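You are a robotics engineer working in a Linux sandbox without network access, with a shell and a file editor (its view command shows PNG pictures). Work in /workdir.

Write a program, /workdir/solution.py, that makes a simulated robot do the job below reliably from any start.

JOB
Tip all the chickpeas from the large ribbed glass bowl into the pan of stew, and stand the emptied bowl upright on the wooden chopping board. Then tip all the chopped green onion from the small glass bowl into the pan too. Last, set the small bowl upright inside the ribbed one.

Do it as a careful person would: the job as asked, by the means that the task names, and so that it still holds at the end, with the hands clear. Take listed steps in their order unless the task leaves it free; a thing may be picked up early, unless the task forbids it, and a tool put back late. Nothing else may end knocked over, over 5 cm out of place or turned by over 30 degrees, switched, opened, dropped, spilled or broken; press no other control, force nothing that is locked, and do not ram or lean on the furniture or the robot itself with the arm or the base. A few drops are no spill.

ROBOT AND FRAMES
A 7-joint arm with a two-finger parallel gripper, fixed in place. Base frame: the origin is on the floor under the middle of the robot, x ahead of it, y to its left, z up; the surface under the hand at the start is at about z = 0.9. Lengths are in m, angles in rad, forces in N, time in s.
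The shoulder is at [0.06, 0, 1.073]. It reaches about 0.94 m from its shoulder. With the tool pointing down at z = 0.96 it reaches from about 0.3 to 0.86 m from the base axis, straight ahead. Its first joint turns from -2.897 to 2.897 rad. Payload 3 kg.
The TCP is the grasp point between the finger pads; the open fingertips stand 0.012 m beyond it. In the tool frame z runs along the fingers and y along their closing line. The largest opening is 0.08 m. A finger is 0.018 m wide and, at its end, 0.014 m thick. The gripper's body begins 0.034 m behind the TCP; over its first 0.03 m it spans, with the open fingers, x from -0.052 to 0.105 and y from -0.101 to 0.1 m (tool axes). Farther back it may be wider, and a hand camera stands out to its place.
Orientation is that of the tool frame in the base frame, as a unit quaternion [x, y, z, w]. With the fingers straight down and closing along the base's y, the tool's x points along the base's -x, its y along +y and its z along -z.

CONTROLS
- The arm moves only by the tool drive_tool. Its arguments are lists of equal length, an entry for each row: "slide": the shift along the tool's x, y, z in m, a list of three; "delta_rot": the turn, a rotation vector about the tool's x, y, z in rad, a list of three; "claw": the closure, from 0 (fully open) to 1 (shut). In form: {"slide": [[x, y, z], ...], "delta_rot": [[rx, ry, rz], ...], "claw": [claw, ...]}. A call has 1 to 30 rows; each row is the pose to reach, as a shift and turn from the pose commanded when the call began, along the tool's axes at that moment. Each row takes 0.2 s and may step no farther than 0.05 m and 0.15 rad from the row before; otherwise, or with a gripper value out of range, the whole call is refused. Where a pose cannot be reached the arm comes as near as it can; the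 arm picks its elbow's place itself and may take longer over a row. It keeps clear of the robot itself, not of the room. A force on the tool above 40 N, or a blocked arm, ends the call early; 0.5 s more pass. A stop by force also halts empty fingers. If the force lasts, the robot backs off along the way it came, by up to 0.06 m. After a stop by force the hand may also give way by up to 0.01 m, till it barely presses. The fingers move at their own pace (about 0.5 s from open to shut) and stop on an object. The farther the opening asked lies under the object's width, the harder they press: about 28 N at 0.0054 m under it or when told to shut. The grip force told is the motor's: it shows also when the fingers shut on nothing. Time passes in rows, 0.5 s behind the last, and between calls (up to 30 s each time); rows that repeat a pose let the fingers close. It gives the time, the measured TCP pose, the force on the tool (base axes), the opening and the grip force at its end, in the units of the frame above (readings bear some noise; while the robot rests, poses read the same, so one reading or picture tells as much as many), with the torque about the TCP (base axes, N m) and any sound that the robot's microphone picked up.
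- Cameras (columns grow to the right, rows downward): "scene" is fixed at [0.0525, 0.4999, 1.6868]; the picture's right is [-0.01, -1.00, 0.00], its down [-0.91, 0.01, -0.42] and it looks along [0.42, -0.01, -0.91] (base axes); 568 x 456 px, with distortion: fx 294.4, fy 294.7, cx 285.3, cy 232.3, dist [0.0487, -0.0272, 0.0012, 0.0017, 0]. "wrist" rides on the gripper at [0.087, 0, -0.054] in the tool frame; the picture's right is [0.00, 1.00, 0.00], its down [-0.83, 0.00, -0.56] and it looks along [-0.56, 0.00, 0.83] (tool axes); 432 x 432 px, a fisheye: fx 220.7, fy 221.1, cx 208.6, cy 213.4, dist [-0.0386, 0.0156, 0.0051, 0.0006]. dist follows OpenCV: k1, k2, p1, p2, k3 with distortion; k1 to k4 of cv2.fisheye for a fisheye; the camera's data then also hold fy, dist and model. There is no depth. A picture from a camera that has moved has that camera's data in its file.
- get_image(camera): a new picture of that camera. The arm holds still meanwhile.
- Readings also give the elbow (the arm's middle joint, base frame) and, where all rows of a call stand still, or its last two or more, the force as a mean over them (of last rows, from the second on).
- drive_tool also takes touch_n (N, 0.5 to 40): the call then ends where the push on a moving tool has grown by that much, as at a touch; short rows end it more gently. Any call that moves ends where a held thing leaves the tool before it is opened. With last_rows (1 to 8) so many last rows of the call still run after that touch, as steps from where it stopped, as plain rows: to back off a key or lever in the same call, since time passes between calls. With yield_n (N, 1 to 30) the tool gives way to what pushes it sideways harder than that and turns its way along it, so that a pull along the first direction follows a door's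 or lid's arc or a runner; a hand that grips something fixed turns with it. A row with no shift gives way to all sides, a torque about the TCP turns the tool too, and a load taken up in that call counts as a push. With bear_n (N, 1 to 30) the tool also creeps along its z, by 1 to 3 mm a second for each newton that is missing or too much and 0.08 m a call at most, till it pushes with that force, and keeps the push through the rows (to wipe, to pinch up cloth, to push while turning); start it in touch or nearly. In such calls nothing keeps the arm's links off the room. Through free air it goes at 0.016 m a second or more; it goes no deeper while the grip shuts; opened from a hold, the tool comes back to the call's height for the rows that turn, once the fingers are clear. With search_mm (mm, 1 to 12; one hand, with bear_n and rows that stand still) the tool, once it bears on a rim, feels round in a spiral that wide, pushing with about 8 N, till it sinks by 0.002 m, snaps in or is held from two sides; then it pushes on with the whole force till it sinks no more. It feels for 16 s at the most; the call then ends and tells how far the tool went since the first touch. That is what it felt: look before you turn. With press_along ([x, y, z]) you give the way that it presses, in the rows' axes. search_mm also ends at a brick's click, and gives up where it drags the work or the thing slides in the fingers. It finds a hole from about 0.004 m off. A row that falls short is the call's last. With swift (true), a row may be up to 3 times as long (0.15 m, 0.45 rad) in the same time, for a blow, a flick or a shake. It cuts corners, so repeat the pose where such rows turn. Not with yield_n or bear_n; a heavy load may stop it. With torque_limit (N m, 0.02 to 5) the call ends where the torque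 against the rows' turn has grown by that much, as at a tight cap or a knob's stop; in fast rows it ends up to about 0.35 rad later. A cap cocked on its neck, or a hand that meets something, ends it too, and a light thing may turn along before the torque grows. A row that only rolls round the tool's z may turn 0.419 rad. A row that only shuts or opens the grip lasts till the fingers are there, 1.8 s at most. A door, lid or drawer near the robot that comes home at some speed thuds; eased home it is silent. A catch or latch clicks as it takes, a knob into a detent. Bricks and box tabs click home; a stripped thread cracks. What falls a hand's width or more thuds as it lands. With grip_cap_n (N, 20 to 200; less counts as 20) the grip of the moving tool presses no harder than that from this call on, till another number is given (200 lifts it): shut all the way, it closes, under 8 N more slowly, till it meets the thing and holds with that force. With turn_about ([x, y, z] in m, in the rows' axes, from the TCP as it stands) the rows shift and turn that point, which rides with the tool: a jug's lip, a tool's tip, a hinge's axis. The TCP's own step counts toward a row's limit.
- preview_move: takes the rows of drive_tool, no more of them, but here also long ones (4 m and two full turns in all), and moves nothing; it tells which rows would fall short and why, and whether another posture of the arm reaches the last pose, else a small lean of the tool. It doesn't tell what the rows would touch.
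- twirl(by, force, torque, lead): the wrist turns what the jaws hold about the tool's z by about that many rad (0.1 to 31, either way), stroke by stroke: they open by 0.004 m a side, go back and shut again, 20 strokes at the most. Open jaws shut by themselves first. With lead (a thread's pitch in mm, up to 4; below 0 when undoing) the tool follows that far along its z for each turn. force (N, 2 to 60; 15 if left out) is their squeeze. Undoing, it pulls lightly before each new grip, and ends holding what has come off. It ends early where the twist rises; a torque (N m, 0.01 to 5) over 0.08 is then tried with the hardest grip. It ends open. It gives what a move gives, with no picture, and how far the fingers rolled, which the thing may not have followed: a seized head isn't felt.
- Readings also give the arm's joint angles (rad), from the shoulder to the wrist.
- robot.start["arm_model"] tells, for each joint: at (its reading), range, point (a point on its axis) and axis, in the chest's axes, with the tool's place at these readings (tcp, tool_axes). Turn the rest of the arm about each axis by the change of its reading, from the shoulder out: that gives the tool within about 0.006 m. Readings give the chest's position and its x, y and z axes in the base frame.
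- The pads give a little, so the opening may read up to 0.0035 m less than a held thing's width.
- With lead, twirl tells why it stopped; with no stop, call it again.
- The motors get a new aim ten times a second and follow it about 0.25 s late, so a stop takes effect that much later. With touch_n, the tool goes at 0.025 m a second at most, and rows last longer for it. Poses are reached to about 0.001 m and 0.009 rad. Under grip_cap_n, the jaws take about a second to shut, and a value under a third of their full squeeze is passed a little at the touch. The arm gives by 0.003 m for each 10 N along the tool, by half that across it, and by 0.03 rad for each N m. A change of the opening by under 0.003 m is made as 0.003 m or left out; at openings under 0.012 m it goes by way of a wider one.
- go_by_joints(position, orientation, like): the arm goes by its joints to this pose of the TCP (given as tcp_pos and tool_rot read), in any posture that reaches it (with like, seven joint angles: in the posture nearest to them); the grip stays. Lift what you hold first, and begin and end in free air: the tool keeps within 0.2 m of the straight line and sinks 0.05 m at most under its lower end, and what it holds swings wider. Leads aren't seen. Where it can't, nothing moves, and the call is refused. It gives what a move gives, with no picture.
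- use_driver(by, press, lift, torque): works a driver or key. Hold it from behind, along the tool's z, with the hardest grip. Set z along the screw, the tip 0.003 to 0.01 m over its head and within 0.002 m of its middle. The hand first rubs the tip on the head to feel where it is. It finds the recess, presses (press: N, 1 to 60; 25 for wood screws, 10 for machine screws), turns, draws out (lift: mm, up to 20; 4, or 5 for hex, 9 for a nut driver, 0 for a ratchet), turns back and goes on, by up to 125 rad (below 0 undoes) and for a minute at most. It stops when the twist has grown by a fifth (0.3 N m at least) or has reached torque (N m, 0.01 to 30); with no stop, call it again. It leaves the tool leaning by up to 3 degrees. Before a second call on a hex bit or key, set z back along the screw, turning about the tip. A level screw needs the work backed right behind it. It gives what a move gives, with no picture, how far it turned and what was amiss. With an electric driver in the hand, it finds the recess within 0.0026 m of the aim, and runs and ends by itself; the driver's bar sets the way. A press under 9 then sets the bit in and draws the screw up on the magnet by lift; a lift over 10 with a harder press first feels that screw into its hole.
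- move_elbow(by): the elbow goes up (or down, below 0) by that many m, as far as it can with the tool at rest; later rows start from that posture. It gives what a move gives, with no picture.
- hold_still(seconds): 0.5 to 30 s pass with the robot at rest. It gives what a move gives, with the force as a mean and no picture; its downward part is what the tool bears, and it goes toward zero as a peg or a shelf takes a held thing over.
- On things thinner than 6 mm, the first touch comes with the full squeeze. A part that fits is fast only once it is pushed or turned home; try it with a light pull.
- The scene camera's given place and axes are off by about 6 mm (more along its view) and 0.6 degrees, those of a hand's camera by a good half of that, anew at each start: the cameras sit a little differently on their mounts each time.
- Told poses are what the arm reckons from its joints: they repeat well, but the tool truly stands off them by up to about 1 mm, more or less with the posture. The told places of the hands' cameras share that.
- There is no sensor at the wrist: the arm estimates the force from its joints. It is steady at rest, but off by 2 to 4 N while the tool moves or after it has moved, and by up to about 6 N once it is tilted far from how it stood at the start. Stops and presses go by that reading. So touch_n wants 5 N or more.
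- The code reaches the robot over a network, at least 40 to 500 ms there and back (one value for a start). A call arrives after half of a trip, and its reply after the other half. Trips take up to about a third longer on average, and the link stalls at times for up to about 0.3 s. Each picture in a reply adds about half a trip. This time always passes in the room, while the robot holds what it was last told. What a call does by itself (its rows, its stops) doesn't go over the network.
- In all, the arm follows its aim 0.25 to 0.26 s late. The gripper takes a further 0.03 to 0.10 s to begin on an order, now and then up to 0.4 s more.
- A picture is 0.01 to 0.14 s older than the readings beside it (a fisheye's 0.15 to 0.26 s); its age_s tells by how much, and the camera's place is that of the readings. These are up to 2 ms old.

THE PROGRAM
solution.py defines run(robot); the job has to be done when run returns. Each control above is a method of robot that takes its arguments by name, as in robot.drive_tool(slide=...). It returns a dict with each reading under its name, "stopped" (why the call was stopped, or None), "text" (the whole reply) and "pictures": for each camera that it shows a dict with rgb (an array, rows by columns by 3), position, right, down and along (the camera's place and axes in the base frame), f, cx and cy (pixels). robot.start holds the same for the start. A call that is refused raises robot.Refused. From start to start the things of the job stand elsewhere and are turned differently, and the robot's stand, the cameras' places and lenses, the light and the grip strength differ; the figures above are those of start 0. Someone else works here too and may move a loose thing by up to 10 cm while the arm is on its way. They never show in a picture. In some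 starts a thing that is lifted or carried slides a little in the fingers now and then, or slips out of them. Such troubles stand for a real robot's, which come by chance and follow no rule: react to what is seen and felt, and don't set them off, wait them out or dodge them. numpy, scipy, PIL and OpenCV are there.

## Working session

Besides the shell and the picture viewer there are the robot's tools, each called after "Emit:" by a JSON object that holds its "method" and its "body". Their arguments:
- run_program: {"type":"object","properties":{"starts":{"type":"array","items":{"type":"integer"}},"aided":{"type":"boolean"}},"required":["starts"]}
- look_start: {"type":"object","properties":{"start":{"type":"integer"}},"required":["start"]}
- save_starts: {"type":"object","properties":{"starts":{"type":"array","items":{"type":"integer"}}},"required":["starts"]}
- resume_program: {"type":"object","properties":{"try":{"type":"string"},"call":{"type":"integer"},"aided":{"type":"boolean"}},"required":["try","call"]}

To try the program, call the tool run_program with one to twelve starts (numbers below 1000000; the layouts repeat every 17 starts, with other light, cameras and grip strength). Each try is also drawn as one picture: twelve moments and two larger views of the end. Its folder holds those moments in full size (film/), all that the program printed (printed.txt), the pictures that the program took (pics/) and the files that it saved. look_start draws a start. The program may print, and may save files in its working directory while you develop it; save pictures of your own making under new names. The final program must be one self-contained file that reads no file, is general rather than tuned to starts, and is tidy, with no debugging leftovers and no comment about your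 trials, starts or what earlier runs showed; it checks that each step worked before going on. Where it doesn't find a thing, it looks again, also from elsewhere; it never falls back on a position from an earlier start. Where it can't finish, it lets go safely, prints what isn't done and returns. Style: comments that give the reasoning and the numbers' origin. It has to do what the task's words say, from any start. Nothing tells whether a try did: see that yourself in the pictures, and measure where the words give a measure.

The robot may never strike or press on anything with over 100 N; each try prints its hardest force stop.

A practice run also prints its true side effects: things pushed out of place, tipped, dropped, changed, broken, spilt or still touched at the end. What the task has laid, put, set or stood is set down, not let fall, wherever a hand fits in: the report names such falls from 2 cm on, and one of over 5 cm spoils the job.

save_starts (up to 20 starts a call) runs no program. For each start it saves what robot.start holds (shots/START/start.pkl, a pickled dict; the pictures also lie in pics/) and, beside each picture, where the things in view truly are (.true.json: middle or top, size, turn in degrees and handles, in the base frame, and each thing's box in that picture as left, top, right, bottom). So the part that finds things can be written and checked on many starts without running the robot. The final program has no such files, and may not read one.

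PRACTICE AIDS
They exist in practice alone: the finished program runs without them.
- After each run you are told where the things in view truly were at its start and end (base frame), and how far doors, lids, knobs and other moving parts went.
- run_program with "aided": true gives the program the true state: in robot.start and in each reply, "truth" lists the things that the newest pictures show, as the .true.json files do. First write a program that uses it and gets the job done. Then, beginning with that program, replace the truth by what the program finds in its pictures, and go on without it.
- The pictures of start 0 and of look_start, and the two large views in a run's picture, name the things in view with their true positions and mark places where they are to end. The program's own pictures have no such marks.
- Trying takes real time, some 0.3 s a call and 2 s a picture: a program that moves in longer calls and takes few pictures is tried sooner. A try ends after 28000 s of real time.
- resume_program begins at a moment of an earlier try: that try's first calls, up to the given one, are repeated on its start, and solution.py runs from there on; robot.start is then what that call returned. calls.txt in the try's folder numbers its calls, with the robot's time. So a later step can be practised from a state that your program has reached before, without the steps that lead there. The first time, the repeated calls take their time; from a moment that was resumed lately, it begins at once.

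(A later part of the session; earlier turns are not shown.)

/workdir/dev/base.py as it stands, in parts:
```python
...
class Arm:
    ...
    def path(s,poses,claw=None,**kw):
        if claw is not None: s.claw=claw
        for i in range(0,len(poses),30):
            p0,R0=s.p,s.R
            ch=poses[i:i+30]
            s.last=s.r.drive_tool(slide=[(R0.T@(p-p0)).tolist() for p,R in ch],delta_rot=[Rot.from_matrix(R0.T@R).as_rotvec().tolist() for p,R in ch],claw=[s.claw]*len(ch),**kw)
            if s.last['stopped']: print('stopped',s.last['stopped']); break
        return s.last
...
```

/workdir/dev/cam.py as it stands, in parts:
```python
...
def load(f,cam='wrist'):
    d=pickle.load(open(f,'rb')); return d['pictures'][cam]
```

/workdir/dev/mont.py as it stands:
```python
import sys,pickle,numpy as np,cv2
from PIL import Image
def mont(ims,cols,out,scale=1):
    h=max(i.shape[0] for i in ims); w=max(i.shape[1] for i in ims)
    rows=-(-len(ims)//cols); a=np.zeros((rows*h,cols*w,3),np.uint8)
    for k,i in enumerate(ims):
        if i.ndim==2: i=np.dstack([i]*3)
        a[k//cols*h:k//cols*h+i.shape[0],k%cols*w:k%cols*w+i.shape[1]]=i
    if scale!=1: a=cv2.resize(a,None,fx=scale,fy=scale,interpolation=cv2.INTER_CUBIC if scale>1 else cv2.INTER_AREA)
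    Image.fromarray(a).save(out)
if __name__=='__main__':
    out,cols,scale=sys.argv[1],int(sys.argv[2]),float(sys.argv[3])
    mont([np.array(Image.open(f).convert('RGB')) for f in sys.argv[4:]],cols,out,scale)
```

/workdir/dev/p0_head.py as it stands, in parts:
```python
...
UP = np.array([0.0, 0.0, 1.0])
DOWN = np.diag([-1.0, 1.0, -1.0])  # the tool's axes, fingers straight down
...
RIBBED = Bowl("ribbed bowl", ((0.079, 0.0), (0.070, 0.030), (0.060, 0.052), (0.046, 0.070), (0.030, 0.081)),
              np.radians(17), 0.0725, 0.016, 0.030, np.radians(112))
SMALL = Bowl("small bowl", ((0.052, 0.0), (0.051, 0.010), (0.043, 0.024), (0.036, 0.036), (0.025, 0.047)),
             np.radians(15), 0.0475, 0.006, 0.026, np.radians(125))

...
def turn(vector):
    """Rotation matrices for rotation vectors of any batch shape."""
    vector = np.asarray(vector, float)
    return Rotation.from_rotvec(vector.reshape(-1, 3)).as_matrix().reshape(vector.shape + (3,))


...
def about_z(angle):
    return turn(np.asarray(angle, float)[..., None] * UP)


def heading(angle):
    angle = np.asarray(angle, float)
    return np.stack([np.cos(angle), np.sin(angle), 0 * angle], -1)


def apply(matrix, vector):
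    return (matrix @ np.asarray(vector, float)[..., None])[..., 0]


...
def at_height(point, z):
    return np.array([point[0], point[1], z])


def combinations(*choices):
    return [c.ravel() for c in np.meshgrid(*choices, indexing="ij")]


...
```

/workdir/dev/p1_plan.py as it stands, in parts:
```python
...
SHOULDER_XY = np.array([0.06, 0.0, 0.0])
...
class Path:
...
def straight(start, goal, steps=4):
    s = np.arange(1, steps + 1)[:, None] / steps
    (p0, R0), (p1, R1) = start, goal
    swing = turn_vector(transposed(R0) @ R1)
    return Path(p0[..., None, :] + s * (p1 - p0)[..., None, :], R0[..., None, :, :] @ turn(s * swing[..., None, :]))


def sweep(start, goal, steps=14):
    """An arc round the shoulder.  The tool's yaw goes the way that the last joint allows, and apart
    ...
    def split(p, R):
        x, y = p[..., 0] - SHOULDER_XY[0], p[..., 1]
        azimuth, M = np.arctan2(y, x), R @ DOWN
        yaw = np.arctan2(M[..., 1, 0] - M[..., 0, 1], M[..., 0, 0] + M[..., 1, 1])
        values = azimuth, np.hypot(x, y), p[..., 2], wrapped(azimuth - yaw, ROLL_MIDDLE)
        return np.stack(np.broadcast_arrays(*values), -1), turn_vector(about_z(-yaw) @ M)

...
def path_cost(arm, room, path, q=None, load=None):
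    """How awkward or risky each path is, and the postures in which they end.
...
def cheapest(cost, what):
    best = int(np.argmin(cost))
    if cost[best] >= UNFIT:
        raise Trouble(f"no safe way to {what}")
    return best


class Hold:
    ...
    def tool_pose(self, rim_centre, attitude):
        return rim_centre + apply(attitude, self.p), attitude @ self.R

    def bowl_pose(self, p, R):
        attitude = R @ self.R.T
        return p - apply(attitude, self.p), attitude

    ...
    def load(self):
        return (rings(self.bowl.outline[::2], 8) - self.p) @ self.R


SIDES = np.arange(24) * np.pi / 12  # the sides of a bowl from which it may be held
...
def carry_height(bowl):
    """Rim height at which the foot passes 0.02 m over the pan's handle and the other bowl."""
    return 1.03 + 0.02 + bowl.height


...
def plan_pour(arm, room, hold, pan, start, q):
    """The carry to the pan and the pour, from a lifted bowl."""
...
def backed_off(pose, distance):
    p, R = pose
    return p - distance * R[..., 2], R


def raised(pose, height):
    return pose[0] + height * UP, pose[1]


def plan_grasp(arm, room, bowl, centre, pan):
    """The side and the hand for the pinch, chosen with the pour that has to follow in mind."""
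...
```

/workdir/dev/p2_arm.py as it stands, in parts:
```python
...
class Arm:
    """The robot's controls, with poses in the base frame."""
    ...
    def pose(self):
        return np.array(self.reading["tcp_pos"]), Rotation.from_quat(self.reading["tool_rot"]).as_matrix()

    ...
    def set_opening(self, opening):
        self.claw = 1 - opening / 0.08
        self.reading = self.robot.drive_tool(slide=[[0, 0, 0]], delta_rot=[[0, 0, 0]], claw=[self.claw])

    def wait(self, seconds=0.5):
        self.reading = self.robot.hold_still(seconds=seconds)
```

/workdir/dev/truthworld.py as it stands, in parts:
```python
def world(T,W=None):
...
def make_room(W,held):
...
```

Emit:
{"method": "run_program", "body": {"starts": [4], "aided": true}}

```text
start 4: the program ran to its end; ended at 141 s after 101 calls; force stops 0; side effects: onion bowl is still touched; picture: runs/006_start4/film.png
truly, at the start (base frame, m): ribbed glass bowl middle [0.5, 0.102, 0.963], turned -80.0 degrees; saute pan middle [0.67, -0.195, 0.966], turned 169.0 degrees; bamboo chopping board middle [0.578, 0.325, 0.911], turned -90.0 degrees; small glass bowl middle [0.534, 0.418, 0.946], turned -90.0 degrees; chickpea bowl top [0.5, 0.102, 0.928], turned -80.0 degrees; phone middle [0.298, 0.358, 0.905], turned -88.0 degrees
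truly, at the end (base frame, m): ribbed glass bowl middle [0.501, 0.1, 0.963], turned -84.0 degrees; saute pan middle [0.67, -0.195, 0.966], turned 168.0 degrees; bamboo chopping board middle [0.579, 0.325, 0.911], turned -90.0 degrees; small glass bowl middle [0.535, 0.418, 1.071], turned -90.0 degrees; chickpea bowl top [0.501, 0.1, 0.928], turned -84.0 degrees; phone middle [0.298, 0.358, 0.905], turned -88.0 degrees; slotted wooden spatula middle [0.574, -0.006, 0.929], turned 3.0 degrees
truly, parts that move: hob power key slides from 0 (shut) to 2 (open) mm: -0 at the start, -0 to -0 on the way, -0 at the end; rear zone key slides from 0 (shut) to 2 (open) mm: -0 at the start, -0 to -0 on the way, -0 at the end; front zone key slides from 0 (shut) to 2 (open) mm: -0 at the start, -0 to -0 on the way, -0 at the end; minus key slides from 0 (shut) to 2 (open) mm: -0 at the start, -0 to -0 on the way, -0 at the end; pepper mill head turns from 0 (shut) to 360 (open) degrees: -0 at the start, -0 to -0 on the way, -0 at the end; plus key slides from 0 (shut) to 2 (open) mm: -0 at the start, -0 to -0 on the way, -0 at the end
2.0], [0.957, 1.179]) F [-0.1, 0.2, -6.1] M [0.49, -0.12, -0.09] 0.0037 42.3
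t8 (80, [1.0, 1.0, -2.0], [0.969, 1.188]) F [0.6, -2.3, -5.6] M [0.52, -0.13, -0.22] 0.0037 41.7
t9 (90, [1.0, 1.0, -2.0], [0.982, 1.19]) F [0.3, -1.2, -5.3] M [0.46, -0.17, -0.26] 0.0037 41.9
t10 (100, [1.0, 0.0, -2.0], [0.982, 1.202]) F [0.0, -1.3, -3.0] M [0.55, -0.27, -0.29] 0.0037 41.7
t11 (110, [0.0, 1.0, -2.0], [0.988, 1.212]) F [-0.9, -0.9, -3.4] M [0.48, -0.32, -0.22] 0.0037 41.6
back (3, [1.0, 1.0, -3.0], [1.042, 1.133]) F [0.3, 0.2, -3.7] M [-0.21, 0.32, -0.02] 0.0037 41.6
near (3, [1.0, 1.0, -3.0], [0.927, 1.017]) F [0.7, -0.9, -4.8] M [-0.15, -0.12, 0.02] 0.0037 42.0
  NOT THERE stopped in row 9: the force on the tool changed by as much as was asked; the commanded pose now lies on the row's line, as far along as the tool got time_s: 70.7 []
down (3, [1.0, 1.0, -3.0], [0.919, 1.01]) F [1.0, -0.8, -2.1] M [-0.12, -0.13, -0.06] 0.0037 41.8
open (0, [2.0, -1.0, -3.0], [0.922, 1.003]) F [0.3, -0.2, -0.3] M [-0.07, -0.02, -0.02] 0.0295 0.0
off (0, [-33.0, -1.0, -118.0], [0.922, 1.003]) F [1.1, -0.5, -1.3] M [0.06, 0.26, -0.1] 0.0295 0.0
above (0, [-24.0, -1.0, -87.0], [0.922, 0.969]) F [0.5, 0.8, -1.1] M [-0.24, 0.19, 0.07] 0.0257 0.0
grip (3, [0.0, 1.0, -3.0], [0.92, 0.973]) F [-1.8, -1.6, 5.5] M [0.22, 0.56, -0.12] 0.0043 41.8
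lift (6, [1.0, 1.0, -4.0], [1.035, 1.095]) F [1.8, -0.7, -2.0] M [-0.02, 0.2, 0.06] 0.0043 41.5
over (6, [1.0, 0.0, -5.0], [1.04, 1.099]) F [1.1, -0.4, -0.8] M [-0.21, 0.27, 0.11] 0.0043 41.9
t4 (50, [1.0, 0.0, -5.0], [0.979, 1.096]) F [-0.8, -0.5, -1.0] M [0.21, -0.15, -0.08] 0.0043 42.2
t5 (62, [1.0, -0.0, -4.0], [0.979, 1.102]) F [0.6, -0.9, -1.3] M [0.13, -0.13, -0.13] 0.0043 42.0
t6 (73, [1.0, -0.0, -4.0], [0.985, 1.109]) F [0.4, 0.0, -1.6] M [0.29, -0.25, -0.05] 0.0043 41.9
t7 (84, [1.0, -0.0, -4.0], [0.993, 1.113]) F [-0.3, -0.5, -2.7] M [0.14, -0.2, -0.11] 0.0043 42.3
t8 (96, [1.0, -1.0, -4.0], [1.002, 1.122]) F [-0.1, -0.8, -3.2] M [0.16, -0.25, -0.33] 0.0043 41.4
t9 (107, [2.0, -0.0, -4.0], [1.014, 1.139]) F [-0.7, -1.7, -2.5] M [0.16, -0.35, -0.27] 0.004 42.1
t10 (118, [1.0, -0.0, -4.0], [1.044, 1.169]) F [-2.5, -0.6, -1.4] M [0.32, -0.27, -0.04] 0.004 41.5
t11 (130, [1.0, 0.0, -4.0], [1.101, 1.222]) F [-1.1, 0.5, -1.7] M [0.24, -0.31, -0.21] 0.004 42.2
back (6, [1.0, 0.0, -4.0], [1.039, 1.098]) F [0.3, -0.6, -1.0] M [-0.1, 0.24, -0.02] 0.004 41.8
near (5, [1.0, -0.0, -4.0], [1.042, 1.1]) F [1.2, 0.3, -2.7] M [-0.1, 0.16, 0.0] 0.004 41.7
```

```bash
cd /workdir && head -12 runs/006_start4/printed.txt; cat > dev/ms.py <<'EOF'
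import sys,glob; sys.path.insert(0,'dev')
from mont import *
# usage: ms.py out cols scale files(pkl)
ims=[]
for f in sys.argv[4:]:
    d=pickle.load(open(f,'rb')); p=d['pictures']; im=list(p.values())[0]['rgb'].copy()
    cv2.putText(im,f.split('/')[-1][:-4],(5,425),0,.6,(255,255,0),2); ims.append(im)
mont(ims,int(sys.argv[2]),sys.argv[1],float(sys.argv[3]))
EOF
ls runs/006_start4/*.pkl | xargs -n1 basename | tr '\n' ' '; cd runs/006_start4; cd ../..; python3 dev/ms.py pics/a.png 4 .9 runs/006_start4/snap{00,02,05,07,08,09,10,12,17,18,22,23,24,25,26,29}_*.pkl
```

```text
above (0, [-26.0, -0.0, -86.0], [0.922, 1.003]) F [0.9, -1.1, -0.3] M [-0.05, 0.04, -0.01] 0.0301 0.1
grip (0, [1.0, 2.0, -1.0], [0.922, 1.004]) F [-0.7, -1.6, 2.0] M [0.21, 0.56, 0.21] 0.0043 41.8
lift (2, [1.0, 3.0, -2.0], [1.041, 1.132]) F [1.2, 0.0, -5.4] M [-0.23, -0.32, -0.01] 0.0043 42.1
over (3, [1.0, 1.0, -3.0], [1.042, 1.132]) F [-0.3, -0.3, -5.6] M [-0.23, 0.5, 0.11] 0.0037 41.9
t4 (40, [1.0, 1.0, -3.0], [0.96, 1.154]) F [0.4, 0.3, -6.0] M [0.17, 0.15, -0.06] 0.0037 42.2
t5 (50, [1.0, 2.0, -3.0], [0.954, 1.164]) F [0.0, -1.8, -6.5] M [0.3, 0.14, -0.15] 0.0037 42.1
t6 (60, [1.0, 1.0, -2.0], [0.954, 1.172]) F [0.1, -1.4, -6.4] M [0.4, -0.05, -0.08] 0.0037 42.1
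t7 (70, [1.0, 0.0, -2.0], [0.957, 1.179]) F [-0.1, 0.2, -6.1] M [0.49, -0.12, -0.09] 0.0037 42.3
t8 (80, [1.0, 1.0, -2.0], [0.969, 1.188]) F [0.6, -2.3, -5.6] M [0.52, -0.13, -0.22] 0.0037 41.7
t9 (90, [1.0, 1.0, -2.0], [0.982, 1.19]) F [0.3, -1.2, -5.3] M [0.46, -0.17, -0.26] 0.0037 41.9
t10 (100, [1.0, 0.0, -2.0], [0.982, 1.202]) F [0.0, -1.3, -3.0] M [0.55, -0.27, -0.29] 0.0037 41.7
t11 (110, [0.0, 1.0, -2.0], [0.988, 1.212]) F [-0.9, -0.9, -3.4] M [0.48, -0.32, -0.22] 0.0037 41.6
snap00_above.pkl snap01_grip.pkl snap02_lift.pkl snap03_over.pkl snap04_t4.pkl snap05_t5.pkl snap06_t6.pkl snap07_t7.pkl snap08_t8.pkl snap09_t9.pkl snap10_t10.pkl snap11_t11.pkl snap12_back.pkl snap13_near.pkl snap14_down.pkl snap15_open.pkl snap16_off.pkl snap17_above.pkl snap18_grip.pkl snap19_lift.pkl snap20_over.pkl snap21_t4.pkl snap22_t5.pkl snap23_t6.pkl snap24_t7.pkl snap25_t8.pkl snap26_t9.pkl snap27_t10.pkl snap28_t11.pkl snap29_back.pkl snap30_near.pkl 
```

View /workdir/pics/a.png

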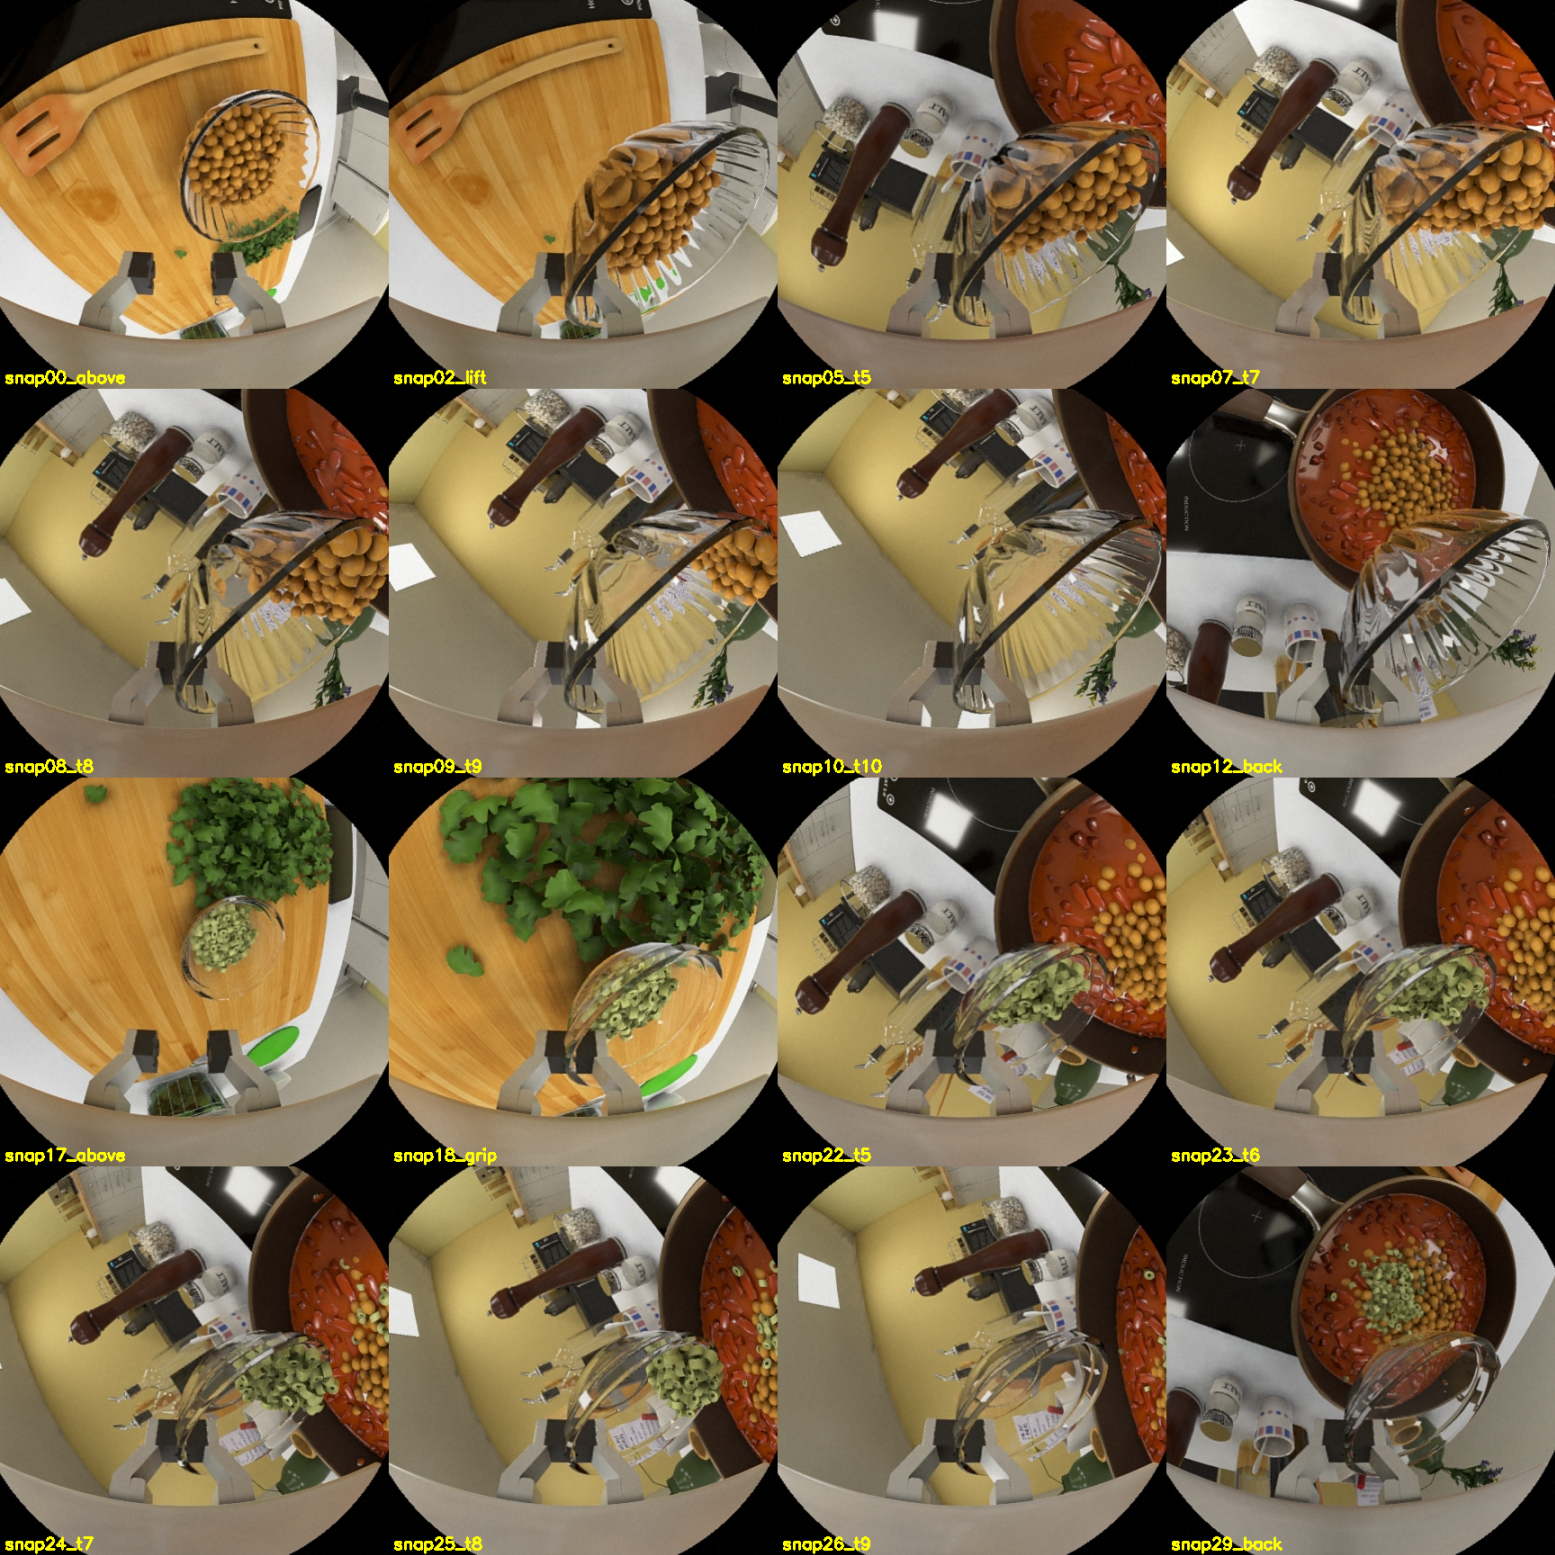

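```bash
cd /workdir && sed -i 's/np.radians(15), 0.0475, 0.006, 0.026, np.radians(125))/np.radians(20), 0.0470, 0.007, 0.026, np.radians(122))/; s/0.030, np.radians(112))/0.030, np.radians(116))/' dev/p0_head.py && cat >> dev/p1_plan.py <<'EOF'


CAMERA_IN_TOOL = np.array([0.087, 0.0, -0.054])
CAMERA_PITCH = np.arctan2(0.56, 0.83)


def plan_look(arm, room, target, height, turned_from=None):
    """A path that puts the hand camera straight above the target, where a glass rim shows best.
    With `turned_from`, the tool ends well turned from that orientation."""
    yaw, pitch, roll = combinations(SIDES, np.radians([12, 22, 32]), np.radians([-22, -11, 0, 11, 22]))
    R = about_z(yaw) @ turn(np.outer(roll, [1, 0, 0])) @ DOWN @ turn(np.outer(CAMERA_PITCH - pitch, [0, 1, 0]))
    path = sweep(arm.pose, (target + height * UP - R @ CAMERA_IN_TOOL, R))
    cost = path_cost(arm, room, path)[0] + 3 * (pitch - np.radians(15)) ** 2 + 3 * roll ** 2
    if turned_from is not None:
        cost += 4 * np.maximum(R[:, :, 1] @ turned_from[:, 1] + 0.5, 0)
    return path[cheapest(cost, "look from above")]


def survey_pose(azimuth):
    return SHOULDER_XY + 0.42 * heading(azimuth) + 1.36 * UP, about_z(azimuth) @ DOWN


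def survey_posture(azimuth):
    return [float(azimuth), -0.25, 0.0, 1.6, 0.0, 1.8, 0.0]
EOF
cat > dev/e6.py <<'EOF'
import pickle,json
TN={'ribbed bowl':'ribbed glass bowl','small bowl':'small glass bowl'}
def run(robot):
    a=Arm(robot); W=world(robot.start['truth']); cnt=[0]; hold=None
    def tr(b,tag,scene=False):
        nonlocal W
        a.wait(); r=robot.get_image(camera='wrist')
        if scene: robot.get_image(camera='scene')
        d=dict(r); d['hand']=hold and hold.hand
        pickle.dump(d,open(f'snap{cnt[0]:02d}_{b.name[0]}_{tag}.pkl','wb')); cnt[0]+=1
        t=[x for x in r['truth'] if x['name']==TN[b.name]]; t=t[0] if t else None
        l=a.reading
        if hold is not None:
            if t:
                pc,att=hold.bowl_pose(*a.pose); d=(np.array(t['centre'])-(pc-att[:,2]*b.height/2))@att
            print(b.name[0],tag,l['time_s'],t and (t['tilt'],np.round(d*1000).astype(int).tolist(),t['foot_top_z']),'Fz',l['force'][2],l['opening'],l['finger_force'])
        return r['truth']
    def go(path,*x,**k):
        if not a.go(path,*x,**k): print('  NOT THERE',a.reading['text'].split('\n')[0][:70],[ (k,v) for k,v in a.reading.items() if 'sound' in k or 'short' in k])
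    def survey(az):
        go(straight(a.pose,raised(a.pose,max(1.36-a.pose[0][2],0))))
        p,R=survey_pose(az)
        a.reading=robot.go_by_joints(position=p.tolist(),orientation=Rotation.from_matrix(R).as_quat().tolist(),like=survey_posture(az))
    azi=lambda p: np.arctan2(p[1],p[0]-.06)
    survey(azi(W['pan'])); tr(RIBBED,'surveyp')
    survey(azi(W['board'][0])); tr(RIBBED,'surveyb')
    for b in (RIBBED,SMALL):
        hold=None
        if b is SMALL: go(straight(a.pose,raised(a.pose,.1)))
        room=make_room(W,b); c=W[b.name]
        go(plan_look(a,room,c+[.004,.006,0],.2)); W=world(tr(b,'look1'),W)
        if np.linalg.norm(W[b.name]-c)>.003: print('MOVED1',b.name,W[b.name]-c); c=W[b.name]
        go(plan_look(a,room,c,.2,a.pose[1])); W=world(tr(b,'look2'),W)
        if np.linalg.norm(W[b.name]-c)>.003: print('MOVED2',b.name,W[b.name]-c); c=W[b.name]
        hold,side,*_=plan_grasp(a,room,b,c,W['pan'])
        g=hold.tool_pose(c,about_z(side)); ab=backed_off(g,.09); lf=raised(g,carry_height(b)-c[2])
        a.claw=1-b.gap/.08
        go(sweep(a.pose,ab)); W=world(tr(b,'above'),W)
        if np.linalg.norm(W[b.name]-c)>.003:
            print('MOVED3',b.name,W[b.name]-c); c=W[b.name]; g=hold.tool_pose(c,about_z(side)); ab=backed_off(g,.09); lf=raised(g,carry_height(b)-c[2]); go(straight(a.pose,ab))
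        go(straight(a.pose,g),.015); a.set_opening(0); tr(b,'grip')
        go(straight(a.pose,lf),.015); tr(b,'lift')
        if a.reading['opening']<.002: print('LOST'); return
        _,carry,pour=plan_pour(a,room,hold,W['pan'],a.pose,a.joints)
        go(carry,.025,.08); tr(b,'over')
        if a.reading['opening']<.002: print('LOST'); return
        go(pour[1:5],.02,.07)
        go(pour[5:],.01,.035); tr(b,'tipped')
        go(pour[::-1][1:]); tr(b,'back')
        if a.reading['opening']<.002: print('LOST'); return
        if b is RIBBED:
            go(sweep(a.pose,lf)); go(straight(a.pose,raised(g,.012))); tr(b,'near')
            go(straight(a.pose,raised(g,-.008)),.0015,touch_n=5)
            a.set_opening(b.gap)
            go(straight(a.pose,backed_off(a.pose,.12))); W=world(tr(b,'off'),W)
            go(plan_look(a,room,W[b.name],.2)); hold=None; W=world(tr(b,'empty'),W)
        else:
            B=W['ribbed bowl']; tau=np.radians(13)
            att=about_z(SIDES)@turn([0,-tau,0])
            foot=at_height(B,.928)+apply(about_z(SIDES),[-.021,0,0])
            n=hold.tool_pose(foot+apply(att,[.025,0,b.height]),att); top=raised(n,.11)
            room=make_room({**W,'ribbed bowl':np.array([-1,-1,1]),'small bowl':np.array([-1,-1,1])},b)
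            path=sweep(a.pose,top); cost=path_cost(a,room,path+straight(top,n))[0]; k=cheapest(cost,'nest')
            go(path[k]); W=world(tr(b,'overnest'),W); n=(n[0][k],n[1][k])
            if np.linalg.norm(W['ribbed bowl']-B)>.003: print('MOVED4',W['ribbed bowl']-B)
            go(straight(a.pose,raised(n,.012)),.015); tr(b,'nearnest')
            go(straight(a.pose,raised(n,-.008)),.0015,touch_n=5); print('touch at',a.pose[0][2]-n[0][2]); tr(b,'down')
            a.set_opening(.013); tr(b,'open')
            go(straight(a.pose,raised(a.pose,.025)),.005);  go(straight(a.pose,raised(a.pose,.1)));  tr(b,'off')
            go(plan_look(a,room,B,.2)); hold=None; tr(b,'nested')
EOF
cat dev/p0_head.py dev/p1_plan.py dev/p2_arm.py dev/truthworld.py dev/e6.py > solution.py
```

```text
(no output)
```

Emit:
{"method": "run_program", "body": {"starts": [0,3,5,8], "aided": true}}

```text
start 0: the program ran to its end; ended at 157 s after 94 calls; force stops 0; side effects: none; picture: runs/007_start0/film.png
truly, at the start (base frame, m): ribbed glass bowl middle [0.494, 0.118, 0.963], turned -112.0 degrees; saute pan middle [0.378, 0.724, 0.966], turned 34.0 degrees; bamboo chopping board middle [0.68, 0.265, 0.911], turned -122.0 degrees; small glass bowl middle [0.692, 0.367, 0.946], turned -122.0 degrees; chickpea bowl top [0.494, 0.118, 0.928], turned -112.0 degrees
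truly, at the end (base frame, m): ribbed glass bowl middle [0.494, 0.12, 0.963], turned -111.0 degrees; saute pan middle [0.378, 0.724, 0.966], turned 33.0 degrees; bamboo chopping board middle [0.68, 0.265, 0.911], turned -122.0 degrees; small glass bowl middle [0.492, 0.125, 0.952], turned 70.0 degrees; chickpea bowl top [0.494, 0.12, 0.928], turned -111.0 degrees; slotted wooden spatula middle [0.499, -0.013, 0.929], turned -29.0 degrees
r above 25.4 (0, [-26, -1, -85], [0.922, 1.003]) Fz 0.0 0.0301 0.0
r grip 29.9 (0, [0, -1, -1], [0.922, 1.004]) Fz 0.3 0.0039 27.8
r lift 33.9 (2, [1, -1, -2], [1.042, 1.132]) Fz -5.9 0.0039 28.6
r over 41.4 (2, [1, -1, -3], [1.044, 1.131]) Fz -5.3 0.0039 28.1
r tipped 54.8 (116, [3, -3, -1], [1.026, 1.216]) Fz -2.2 0.0037 28.3
r back 60.9 (2, [1, 0, -2], [1.045, 1.133]) Fz -2.7 0.0037 27.9
r near 68.5 (2, [0, -1, -2], [0.929, 1.015]) Fz -3.0 0.0037 27.9
  NOT THERE time_s: 71.5 []
r off 75.4 (0, [-33, -2, -116], [0.922, 1.003]) Fz 0.1 0.0297 0.0
s above 95.4 (0, [-32, 0, -83], [0.922, 0.969]) Fz 0.4 0.0257 0.0
s grip 99.9 (0, [1, 0, 0], [0.922, 0.97]) Fz -0.3 0.0039 27.7
s lift 103.9 (0, [0, 0, 0], [1.049, 1.096]) Fz -0.8 0.0039 27.8
s over 111.8 (1, [-2, 2, -1], [1.048, 1.097]) Fz -1.0 0.0039 28.1
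s tipped 125.8 (123, [0, -1, 0], [1.054, 1.196]) Fz 0.4 0.0039 28.3
s back 132.0 (0, [-2, 2, -1], [1.048, 1.096]) Fz -0.9 0.0039 27.9
s overnest 137.9 (13, [-1, 1, -1], [1.025, 1.105]) Fz -1.1 0.0039 28.0
s nearnest 141.6 (14, [-2, 1, -1], [0.927, 1.008]) Fz -0.6 0.0039 27.5
  NOT THERE time_s: 144.7 []
touch at 0.0011287214958322078
s down 145.8 (13, [-2, 0, -1], [0.916, 0.996]) Fz 0.7 0.0039 27.8
s open 148.0 (9, [-1, 1, -2], [0.92, 0.99]) Fz 1.1 0.0129 0.0
s off 153.1 (0, [-23, -1, -129], [0.928, 0.975]) Fz 0.9 0.0128 0.0

start 3: the program ran to its end; ended at 167 s after 94 calls; force stops 0; side effects: none; picture: runs/007_start3/film.png
truly, at the start (base frame, m): ribbed glass bowl middle [0.281, 0.567, 0.963], turned -35.0 degrees; saute pan middle [0.612, 0.478, 0.966], turned -146.0 degrees; bamboo chopping board middle [0.179, 0.78, 0.911], turned -45.0 degrees; small glass bowl middle [0.082, 0.815, 0.946], turned -45.0 degrees; chickpea bowl top [0.281, 0.567, 0.928], turned -35.0 degrees; pepper mill head middle [0.711, 0.114, 1.177], turned to -0.0 degrees (shut 0.0, open 360.0); front zone key middle [0.396, 0.286, 0.904], slid to -0.0 (shut 0.0, open 0.002); rear zone key middle [0.363, 0.318, 0.904], slid to -0.0 (shut 0.0, open 0.002); hob power key middle [0.331, 0.351, 0.904], slid to -0.0 (shut 0.0, open 0.002)
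truly, at the end (base frame, m): ribbed glass bowl middle [0.283, 0.565, 0.963], turned -34.0 degrees; saute pan middle [0.612, 0.478, 0.966], turned -147.0 degrees; bamboo chopping board middle [0.179, 0.78, 0.911], turned -45.0 degrees; small glass bowl middle [0.284, 0.564, 0.952], turned -27.0 degrees; chickpea bowl top [0.283, 0.565, 0.928], turned -34.0 degrees; slotted wooden spatula middle [0.41, 0.543, 0.929], turned 48.0 degrees; hob power key middle [0.331, 0.351, 0.904], slid to -0.0 (shut 0.0, open 0.002); phone middle [-0.042, 0.605, 0.905], turned -43.0 degrees; rear zone key middle [0.363, 0.318, 0.904], slid to -0.0 (shut 0.0, open 0.002); front zone key middle [0.396, 0.286, 0.904], slid to -0.0 (shut 0.0, open 0.002)
truly, parts that move: pepper mill head turns from 0 (shut) to 360 (open) degrees: -0 at the start, -0 to -0 on the way, -0 at the end; front zone key slides from 0 (shut) to 2 (open) mm: -0 at the start, -0 to -0 on the way, -0 at the end; rear zone key slides from 0 (shut) to 2 (open) mm: -0 at the start, -0 to -0 on the way, -0 at the end; hob power key slides from 0 (shut) to 2 (open) mm: -0 at the start, -0 to -0 on the way, -0 at the end; minus key slides from 0 (shut) to 2 (open) mm: -0 at the start, -0 to -0 on the way, -0 at the end; plus key slides from 0 (shut) to 2 (open) mm: -0 at the start, -0 to -0 on the way, -0 at the end
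r above 26.1 (0, [-27, 0, -85], [0.922, 1.003]) Fz 2.9 0.0295 0.1
r grip 30.9 (0, [1, 0, -1], [0.922, 1.004]) Fz 2.5 0.0053 30.3
r lift 35.2 (2, [1, 0, -2], [1.043, 1.132]) Fz -5.2 0.0052 30.6
r over 42.0 (2, [2, 0, -2], [1.045, 1.131]) Fz -4.8 0.0053 30.1
r tipped 56.0 (117, [1, 0, -2], [1.007, 1.231]) Fz -4.2 0.0052 30.2
r back 62.3 (1, [2, 0, -2], [1.045, 1.131]) Fz -2.2 0.0052 30.0
r near 69.8 (2, [1, 0, -2], [0.929, 1.016]) Fz -1.7 0.0052 29.8
  NOT THERE time_s: 72.8 []
r off 77.0 (0, [-32, 0, -117], [0.922, 1.003]) Fz 0.2 0.0302 0.0
  NOT THERE time_s: 83.0 []
s above 101.8 (0, [-30, 1, -84], [0.922, 0.969]) Fz 1.9 0.0262 0.0
s grip 106.7 (0, [-1, 0, 1], [0.922, 0.97]) Fz 2.8 0.0043 30.3
s lift 111.0 (0, [-1, 0, 0], [1.05, 1.098]) Fz -1.3 0.0043 29.9
s over 119.1 (0, [-1, 0, 0], [1.046, 1.094]) Fz 1.2 0.0043 29.9
s tipped 133.6 (122, [0, 0, 1], [1.161, 1.294]) Fz 0.3 0.0043 29.8
s back 140.2 (0, [-1, 0, 1], [1.049, 1.098]) Fz -0.6 0.0043 29.5
s overnest 145.0 (13, [0, 0, 0], [1.029, 1.103]) Fz 0.1 0.0043 30.2
s nearnest 148.9 (13, [0, 0, 0], [0.931, 1.006]) Fz 0.7 0.0043 30.0
  NOT THERE time_s: 152.6 []
touch at -0.001171278504167761
s down 153.8 (12, [0, 0, 0], [0.919, 0.993]) Fz 1.4 0.0043 30.3
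s open 156.8 (8, [1, 0, 0], [0.922, 0.988]) Fz -0.4 0.0134 0.2
s off 162.2 (0, [-26, 0, -125], [0.928, 0.975]) Fz 1.4 0.0133 0.0

start 5: the program ran to its end; ended at 183 s after 96 calls; force stops 0; side effects: none; picture: runs/007_start5/film.png
truly, at the start (base frame, m): ribbed glass bowl middle [0.832, -0.239, 0.963], turned 9.0 degrees; saute pan middle [0.679, 0.445, 0.966], turned -11.0 degrees; bamboo chopping board middle [0.61, -0.158, 0.911], turned -1.0 degrees; small glass bowl middle [0.516, -0.201, 0.946], turned -1.0 degrees
truly, at the end (base frame, m): ribbed glass bowl middle [0.83, -0.238, 0.963], turned 10.0 degrees; saute pan middle [0.679, 0.445, 0.966], turned -11.0 degrees; bamboo chopping board middle [0.61, -0.158, 0.911], turned -1.0 degrees; small glass bowl middle [0.831, -0.236, 0.952], turned 87.0 degrees; chickpea bowl top [0.83, -0.238, 0.928], turned 10.0 degrees; slotted wooden spatula middle [0.941, -0.167, 0.929], turned 92.0 degrees; phone middle [1.052, -0.108, 0.905], turned 92.0 degrees; spinach tub lid middle [0.669, -0.593, 1.016], turned 94.0 degrees
r above 29.1 (0, [-26, 0, -85], [0.922, 1.003]) Fz -1.5 0.0303 0.1
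r grip 34.2 (0, [0, -1, -1], [0.922, 1.003]) Fz 0.7 0.0036 23.3
r lift 38.8 (3, [2, -2, -3], [1.04, 1.13]) Fz -7.0 0.0039 22.3
r over 49.4 (2, [1, -1, -4], [1.041, 1.131]) Fz -6.8 0.0042 23.2
r tipped 63.8 (116, [0, -1, -3], [1.003, 1.236]) Fz -3.5 0.0036 22.9
r back 70.3 (1, [2, -1, -2], [1.046, 1.13]) Fz -5.3 0.0036 23.3
r near 79.9 (1, [1, -1, -2], [0.93, 1.015]) Fz -3.5 0.0036 23.1
  NOT THERE time_s: 83.4 []
r off 87.7 (0, [-34, -1, -116], [0.922, 1.003]) Fz -1.0 0.0297 0.0
s above 109.7 (0, [-32, 1, -84], [0.922, 0.969]) Fz -1.5 0.0258 0.1
s grip 115.0 (0, [-1, -1, 0], [0.922, 0.97]) Fz 0.4 0.0042 23.1
s lift 119.5 (1, [-1, 0, 0], [1.049, 1.097]) Fz -3.1 0.0042 23.3
s over 129.4 (1, [-1, -1, 0], [1.049, 1.098]) Fz -3.4 0.0042 23.2
s tipped 144.5 (122, [-2, 0, 0], [1.051, 1.193]) Fz -0.8 0.0042 23.4
s back 151.2 (1, [-1, 0, -1], [1.049, 1.098]) Fz -1.5 0.0042 23.1
s overnest 158.8 (13, [0, -1, 1], [1.029, 1.108]) Fz -2.3 0.0042 23.1
s nearnest 162.9 (13, [-1, -1, 1], [0.929, 1.009]) Fz -1.3 0.0042 22.6
  NOT THERE time_s: 166.9 []
touch at -0.00127127850416775
s down 168.2 (13, [0, 0, 0], [0.917, 0.996]) Fz 0.5 0.0042 23.4
s open 170.9 (8, [0, -1, 0], [0.921, 0.989]) Fz 0.6 0.0129 0.0
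s off 176.5 (0, [-25, -2, -125], [0.928, 0.975]) Fz -1.4 0.0132 0.1

start 8: the program ran to its end; ended at 220 s after 98 calls; force stops 0; side effects: none; picture: runs/007_start8/film.png
truly, at the start (base frame, m): ribbed glass bowl middle [0.246, 0.532, 0.963], turned -35.0 degrees; saute pan middle [0.576, 0.442, 0.966], turned -146.0 degrees; bamboo chopping board middle [0.144, 0.745, 0.911], turned -45.0 degrees; small glass bowl middle [0.047, 0.779, 0.946], turned -45.0 degrees; chickpea bowl top [0.246, 0.532, 0.928], turned -35.0 degrees; phone middle [-0.078, 0.57, 0.905], turned -43.0 degrees
truly, at the end (base frame, m): ribbed glass bowl middle [0.245, 0.532, 0.963], turned -35.0 degrees; saute pan middle [0.576, 0.442, 0.966], turned -147.0 degrees; bamboo chopping board middle [0.144, 0.745, 0.911], turned -45.0 degrees; small glass bowl middle [0.244, 0.53, 0.952], turned 60.0 degrees; chickpea bowl top [0.245, 0.532, 0.928], turned -35.0 degrees; slotted wooden spatula middle [0.375, 0.508, 0.929], turned 48.0 degrees; hob power key middle [0.296, 0.315, 0.904], slid to -0.0 (shut 0.0, open 0.002); rear zone key middle [0.328, 0.283, 0.904], slid to -0.0 (shut 0.0, open 0.002); phone middle [-0.078, 0.57, 0.905], turned -43.0 degrees; front zone key middle [0.361, 0.25, 0.904], slid to -0.0 (shut 0.0, open 0.002)
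truly, parts that move: pepper mill head turns from 0 (shut) to 360 (open) degrees: -0 at the start, -0 to -0 on the way, -0 at the end; hob power key slides from 0 (shut) to 2 (open) mm: -0 at the start, -0 to -0 on the way, -0 at the end; rear zone key slides from 0 (shut) to 2 (open) mm: -0 at the start, -0 to -0 on the way, -0 at the end; front zone key slides from 0 (shut) to 2 (open) mm: -0 at the start, -0 to -0 on the way, -0 at the end; minus key slides from 0 (shut) to 2 (open) mm: -0 at the start, -0 to -0 on the way, -0 at the end; plus key slides from 0 (shut) to 2 (open) mm: -0 at the start, -0 to -0 on the way, -0 at the end
r above 35.3 (0, [-26, 0, -85], [0.922, 1.003]) Fz 0.9 0.0296 0.1
r grip 41.5 (0, [1, 0, -1], [0.922, 1.003]) Fz 1.1 0.0052 38.1
r lift 47.4 (2, [1, 0, -3], [1.042, 1.131]) Fz -4.2 0.0052 38.3
r over 65.2 (2, [2, -1, -3], [1.045, 1.132]) Fz -5.6 0.0052 38.3
r tipped 81.1 (117, [1, -1, -2], [1.006, 1.229]) Fz -2.5 0.0052 38.0
r back 88.8 (2, [2, -1, -3], [1.044, 1.131]) Fz -4.1 0.0052 37.8
r near 104.2 (1, [1, 0, -3], [0.929, 1.015]) Fz -4.9 0.0052 38.0
  NOT THERE time_s: 108.2 []
r off 113.4 (0, [-33, 0, -116], [0.922, 1.003]) Fz 0.4 0.0302 0.0
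s above 139.1 (0, [-30, 0, -85], [0.922, 0.969]) Fz -0.7 0.026 0.1
s grip 145.4 (0, [0, 0, 0], [0.922, 0.969]) Fz -0.6 0.0047 37.5
s lift 150.9 (1, [0, 0, 0], [1.049, 1.097]) Fz -1.0 0.0047 37.8
s over 162.6 (0, [0, 0, 0], [1.049, 1.097]) Fz -1.0 0.0047 38.0
s tipped 178.8 (122, [-1, -1, 1], [1.081, 1.214]) Fz 0.4 0.0047 38.5
s back 186.6 (1, [0, 0, 0], [1.048, 1.097]) Fz -1.6 0.0047 38.3
s overnest 193.0 (14, [-1, -1, -1], [1.026, 1.106]) Fz 0.3 0.0047 38.0
s nearnest 198.1 (14, [-1, -1, 0], [0.929, 1.008]) Fz 0.5 0.0047 38.2
  NOT THERE time_s: 202.5 []
touch at -0.000471278504167727
s down 204.0 (13, [0, -1, -1], [0.917, 0.996]) Fz 2.2 0.0047 38.3
s open 207.7 (7, [0, 0, -1], [0.922, 0.987]) Fz 1.1 0.0125 0.1
s off 214.5 (0, [-24, -1, -126], [0.928, 0.975]) Fz 0.7 0.0125 0.1
```

```bash
cd /workdir && python3 - <<'EOF'
import pickle,glob
for f in sorted(glob.glob('runs/007_start3/snap1[0-3]*.pkl')):
    d=pickle.load(open(f,'rb')); print(f,d['time_s'],d['tcp_pos'],d['joint angles'])
EOF
python3 dev/ms.py pics/a.png 5 .8 $(for s in 0 3 5 8; do ls runs/007_start$s/snap*_{r_surveyb,r_look1,r_empty,s_look2,s_nested}.pkl | sort; done)
```

```text
Traceback (most recent call last):
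  File "<stdin>", line 3, in <module>
KeyError: 'time_s'
```

View /workdir/pics/a.png

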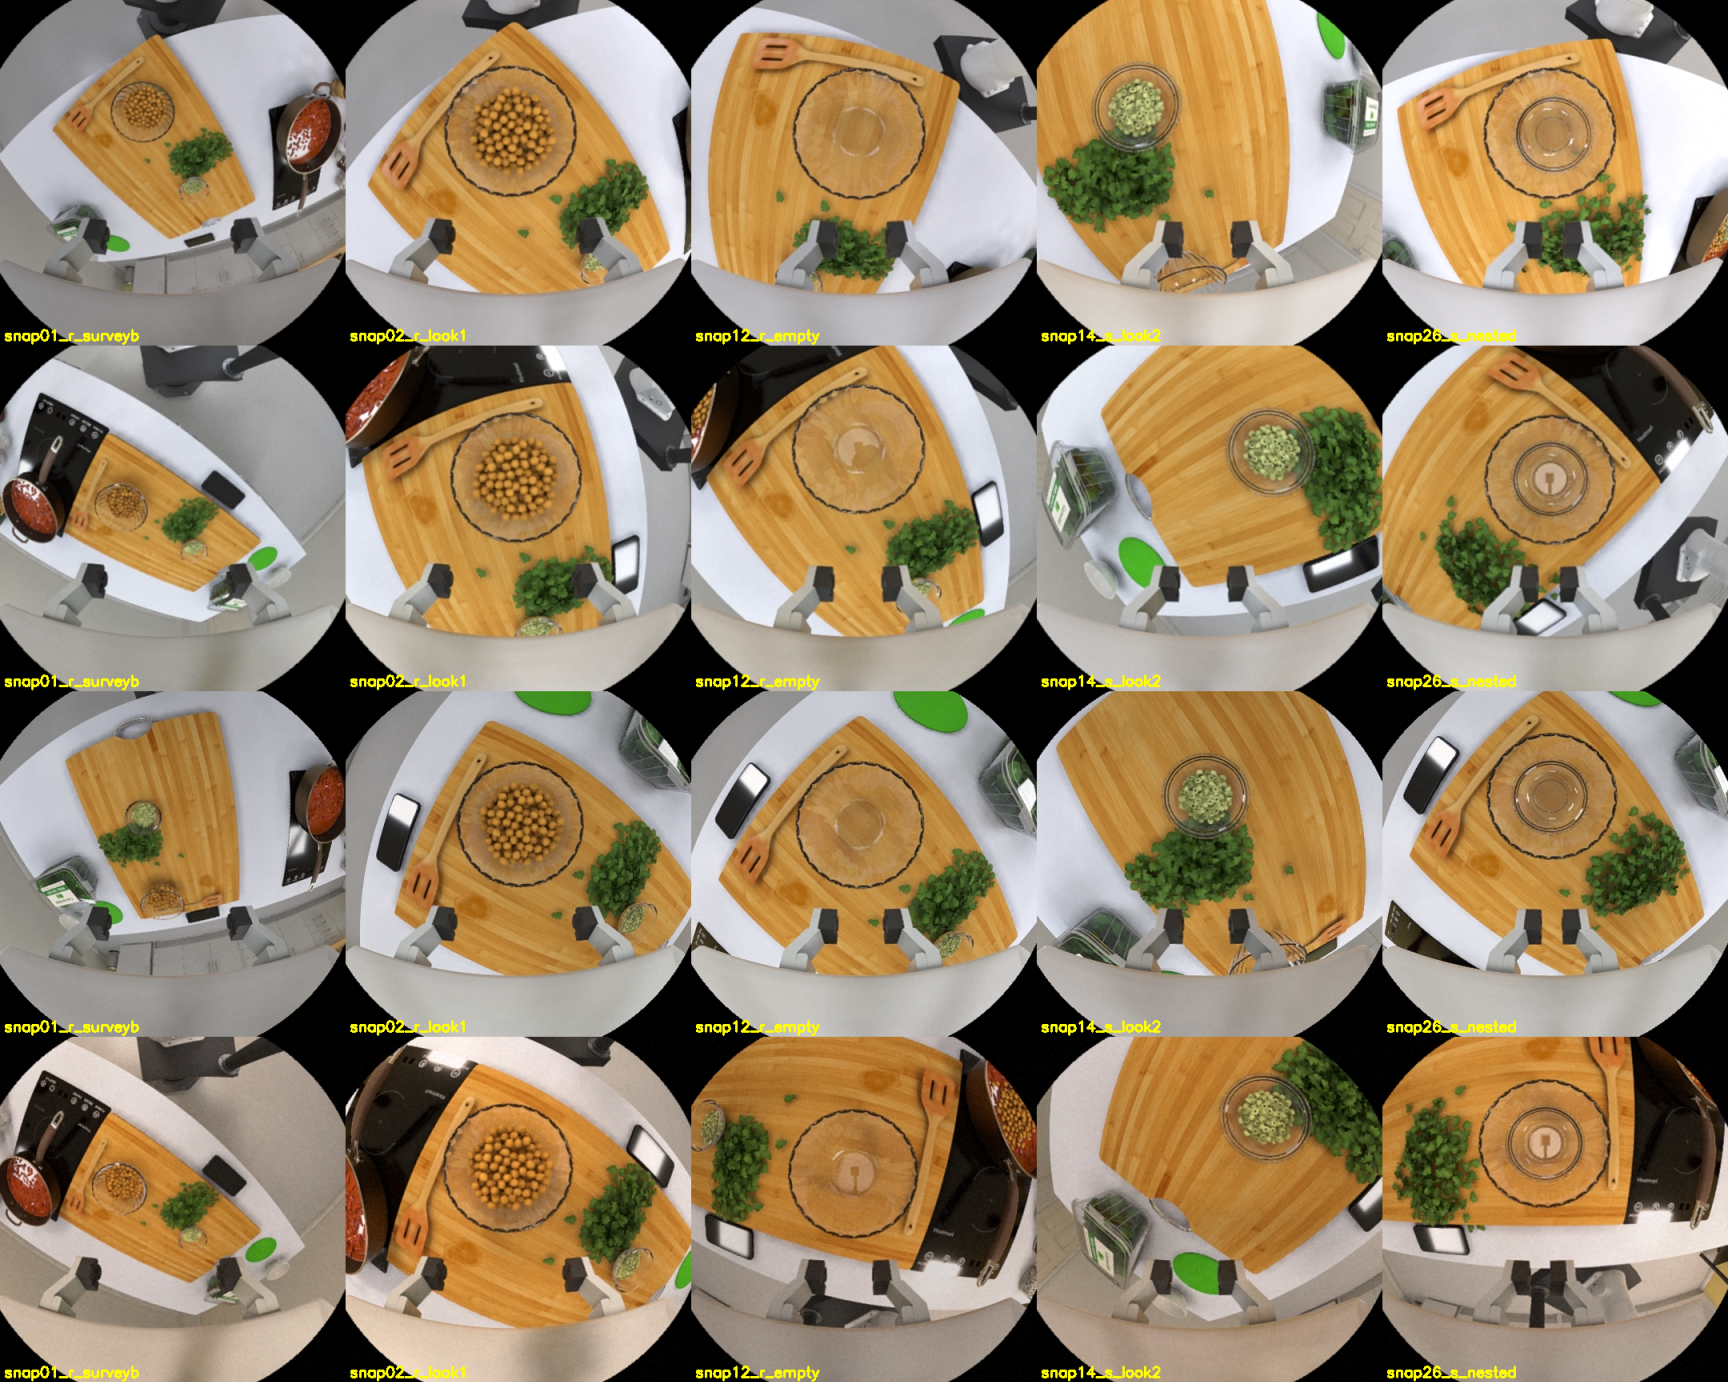

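```bash
cd /workdir && python3 dev/ms.py pics/a.png 5 .75 $(for s in 0 5 8; do ls runs/007_start$s/snap*_s_{above,grip,lift,overnest,off}.pkl | sort; done); sed -n 38,44p runs/007_start3/calls.txt
```

```text
38 69.8 s hold_still
39 69.9 s get_image
40 72.8 s drive_tool
41 73.9 s drive_tool
42 75.8 s drive_tool
43 77.0 s hold_still
44 77.1 s get_image
```

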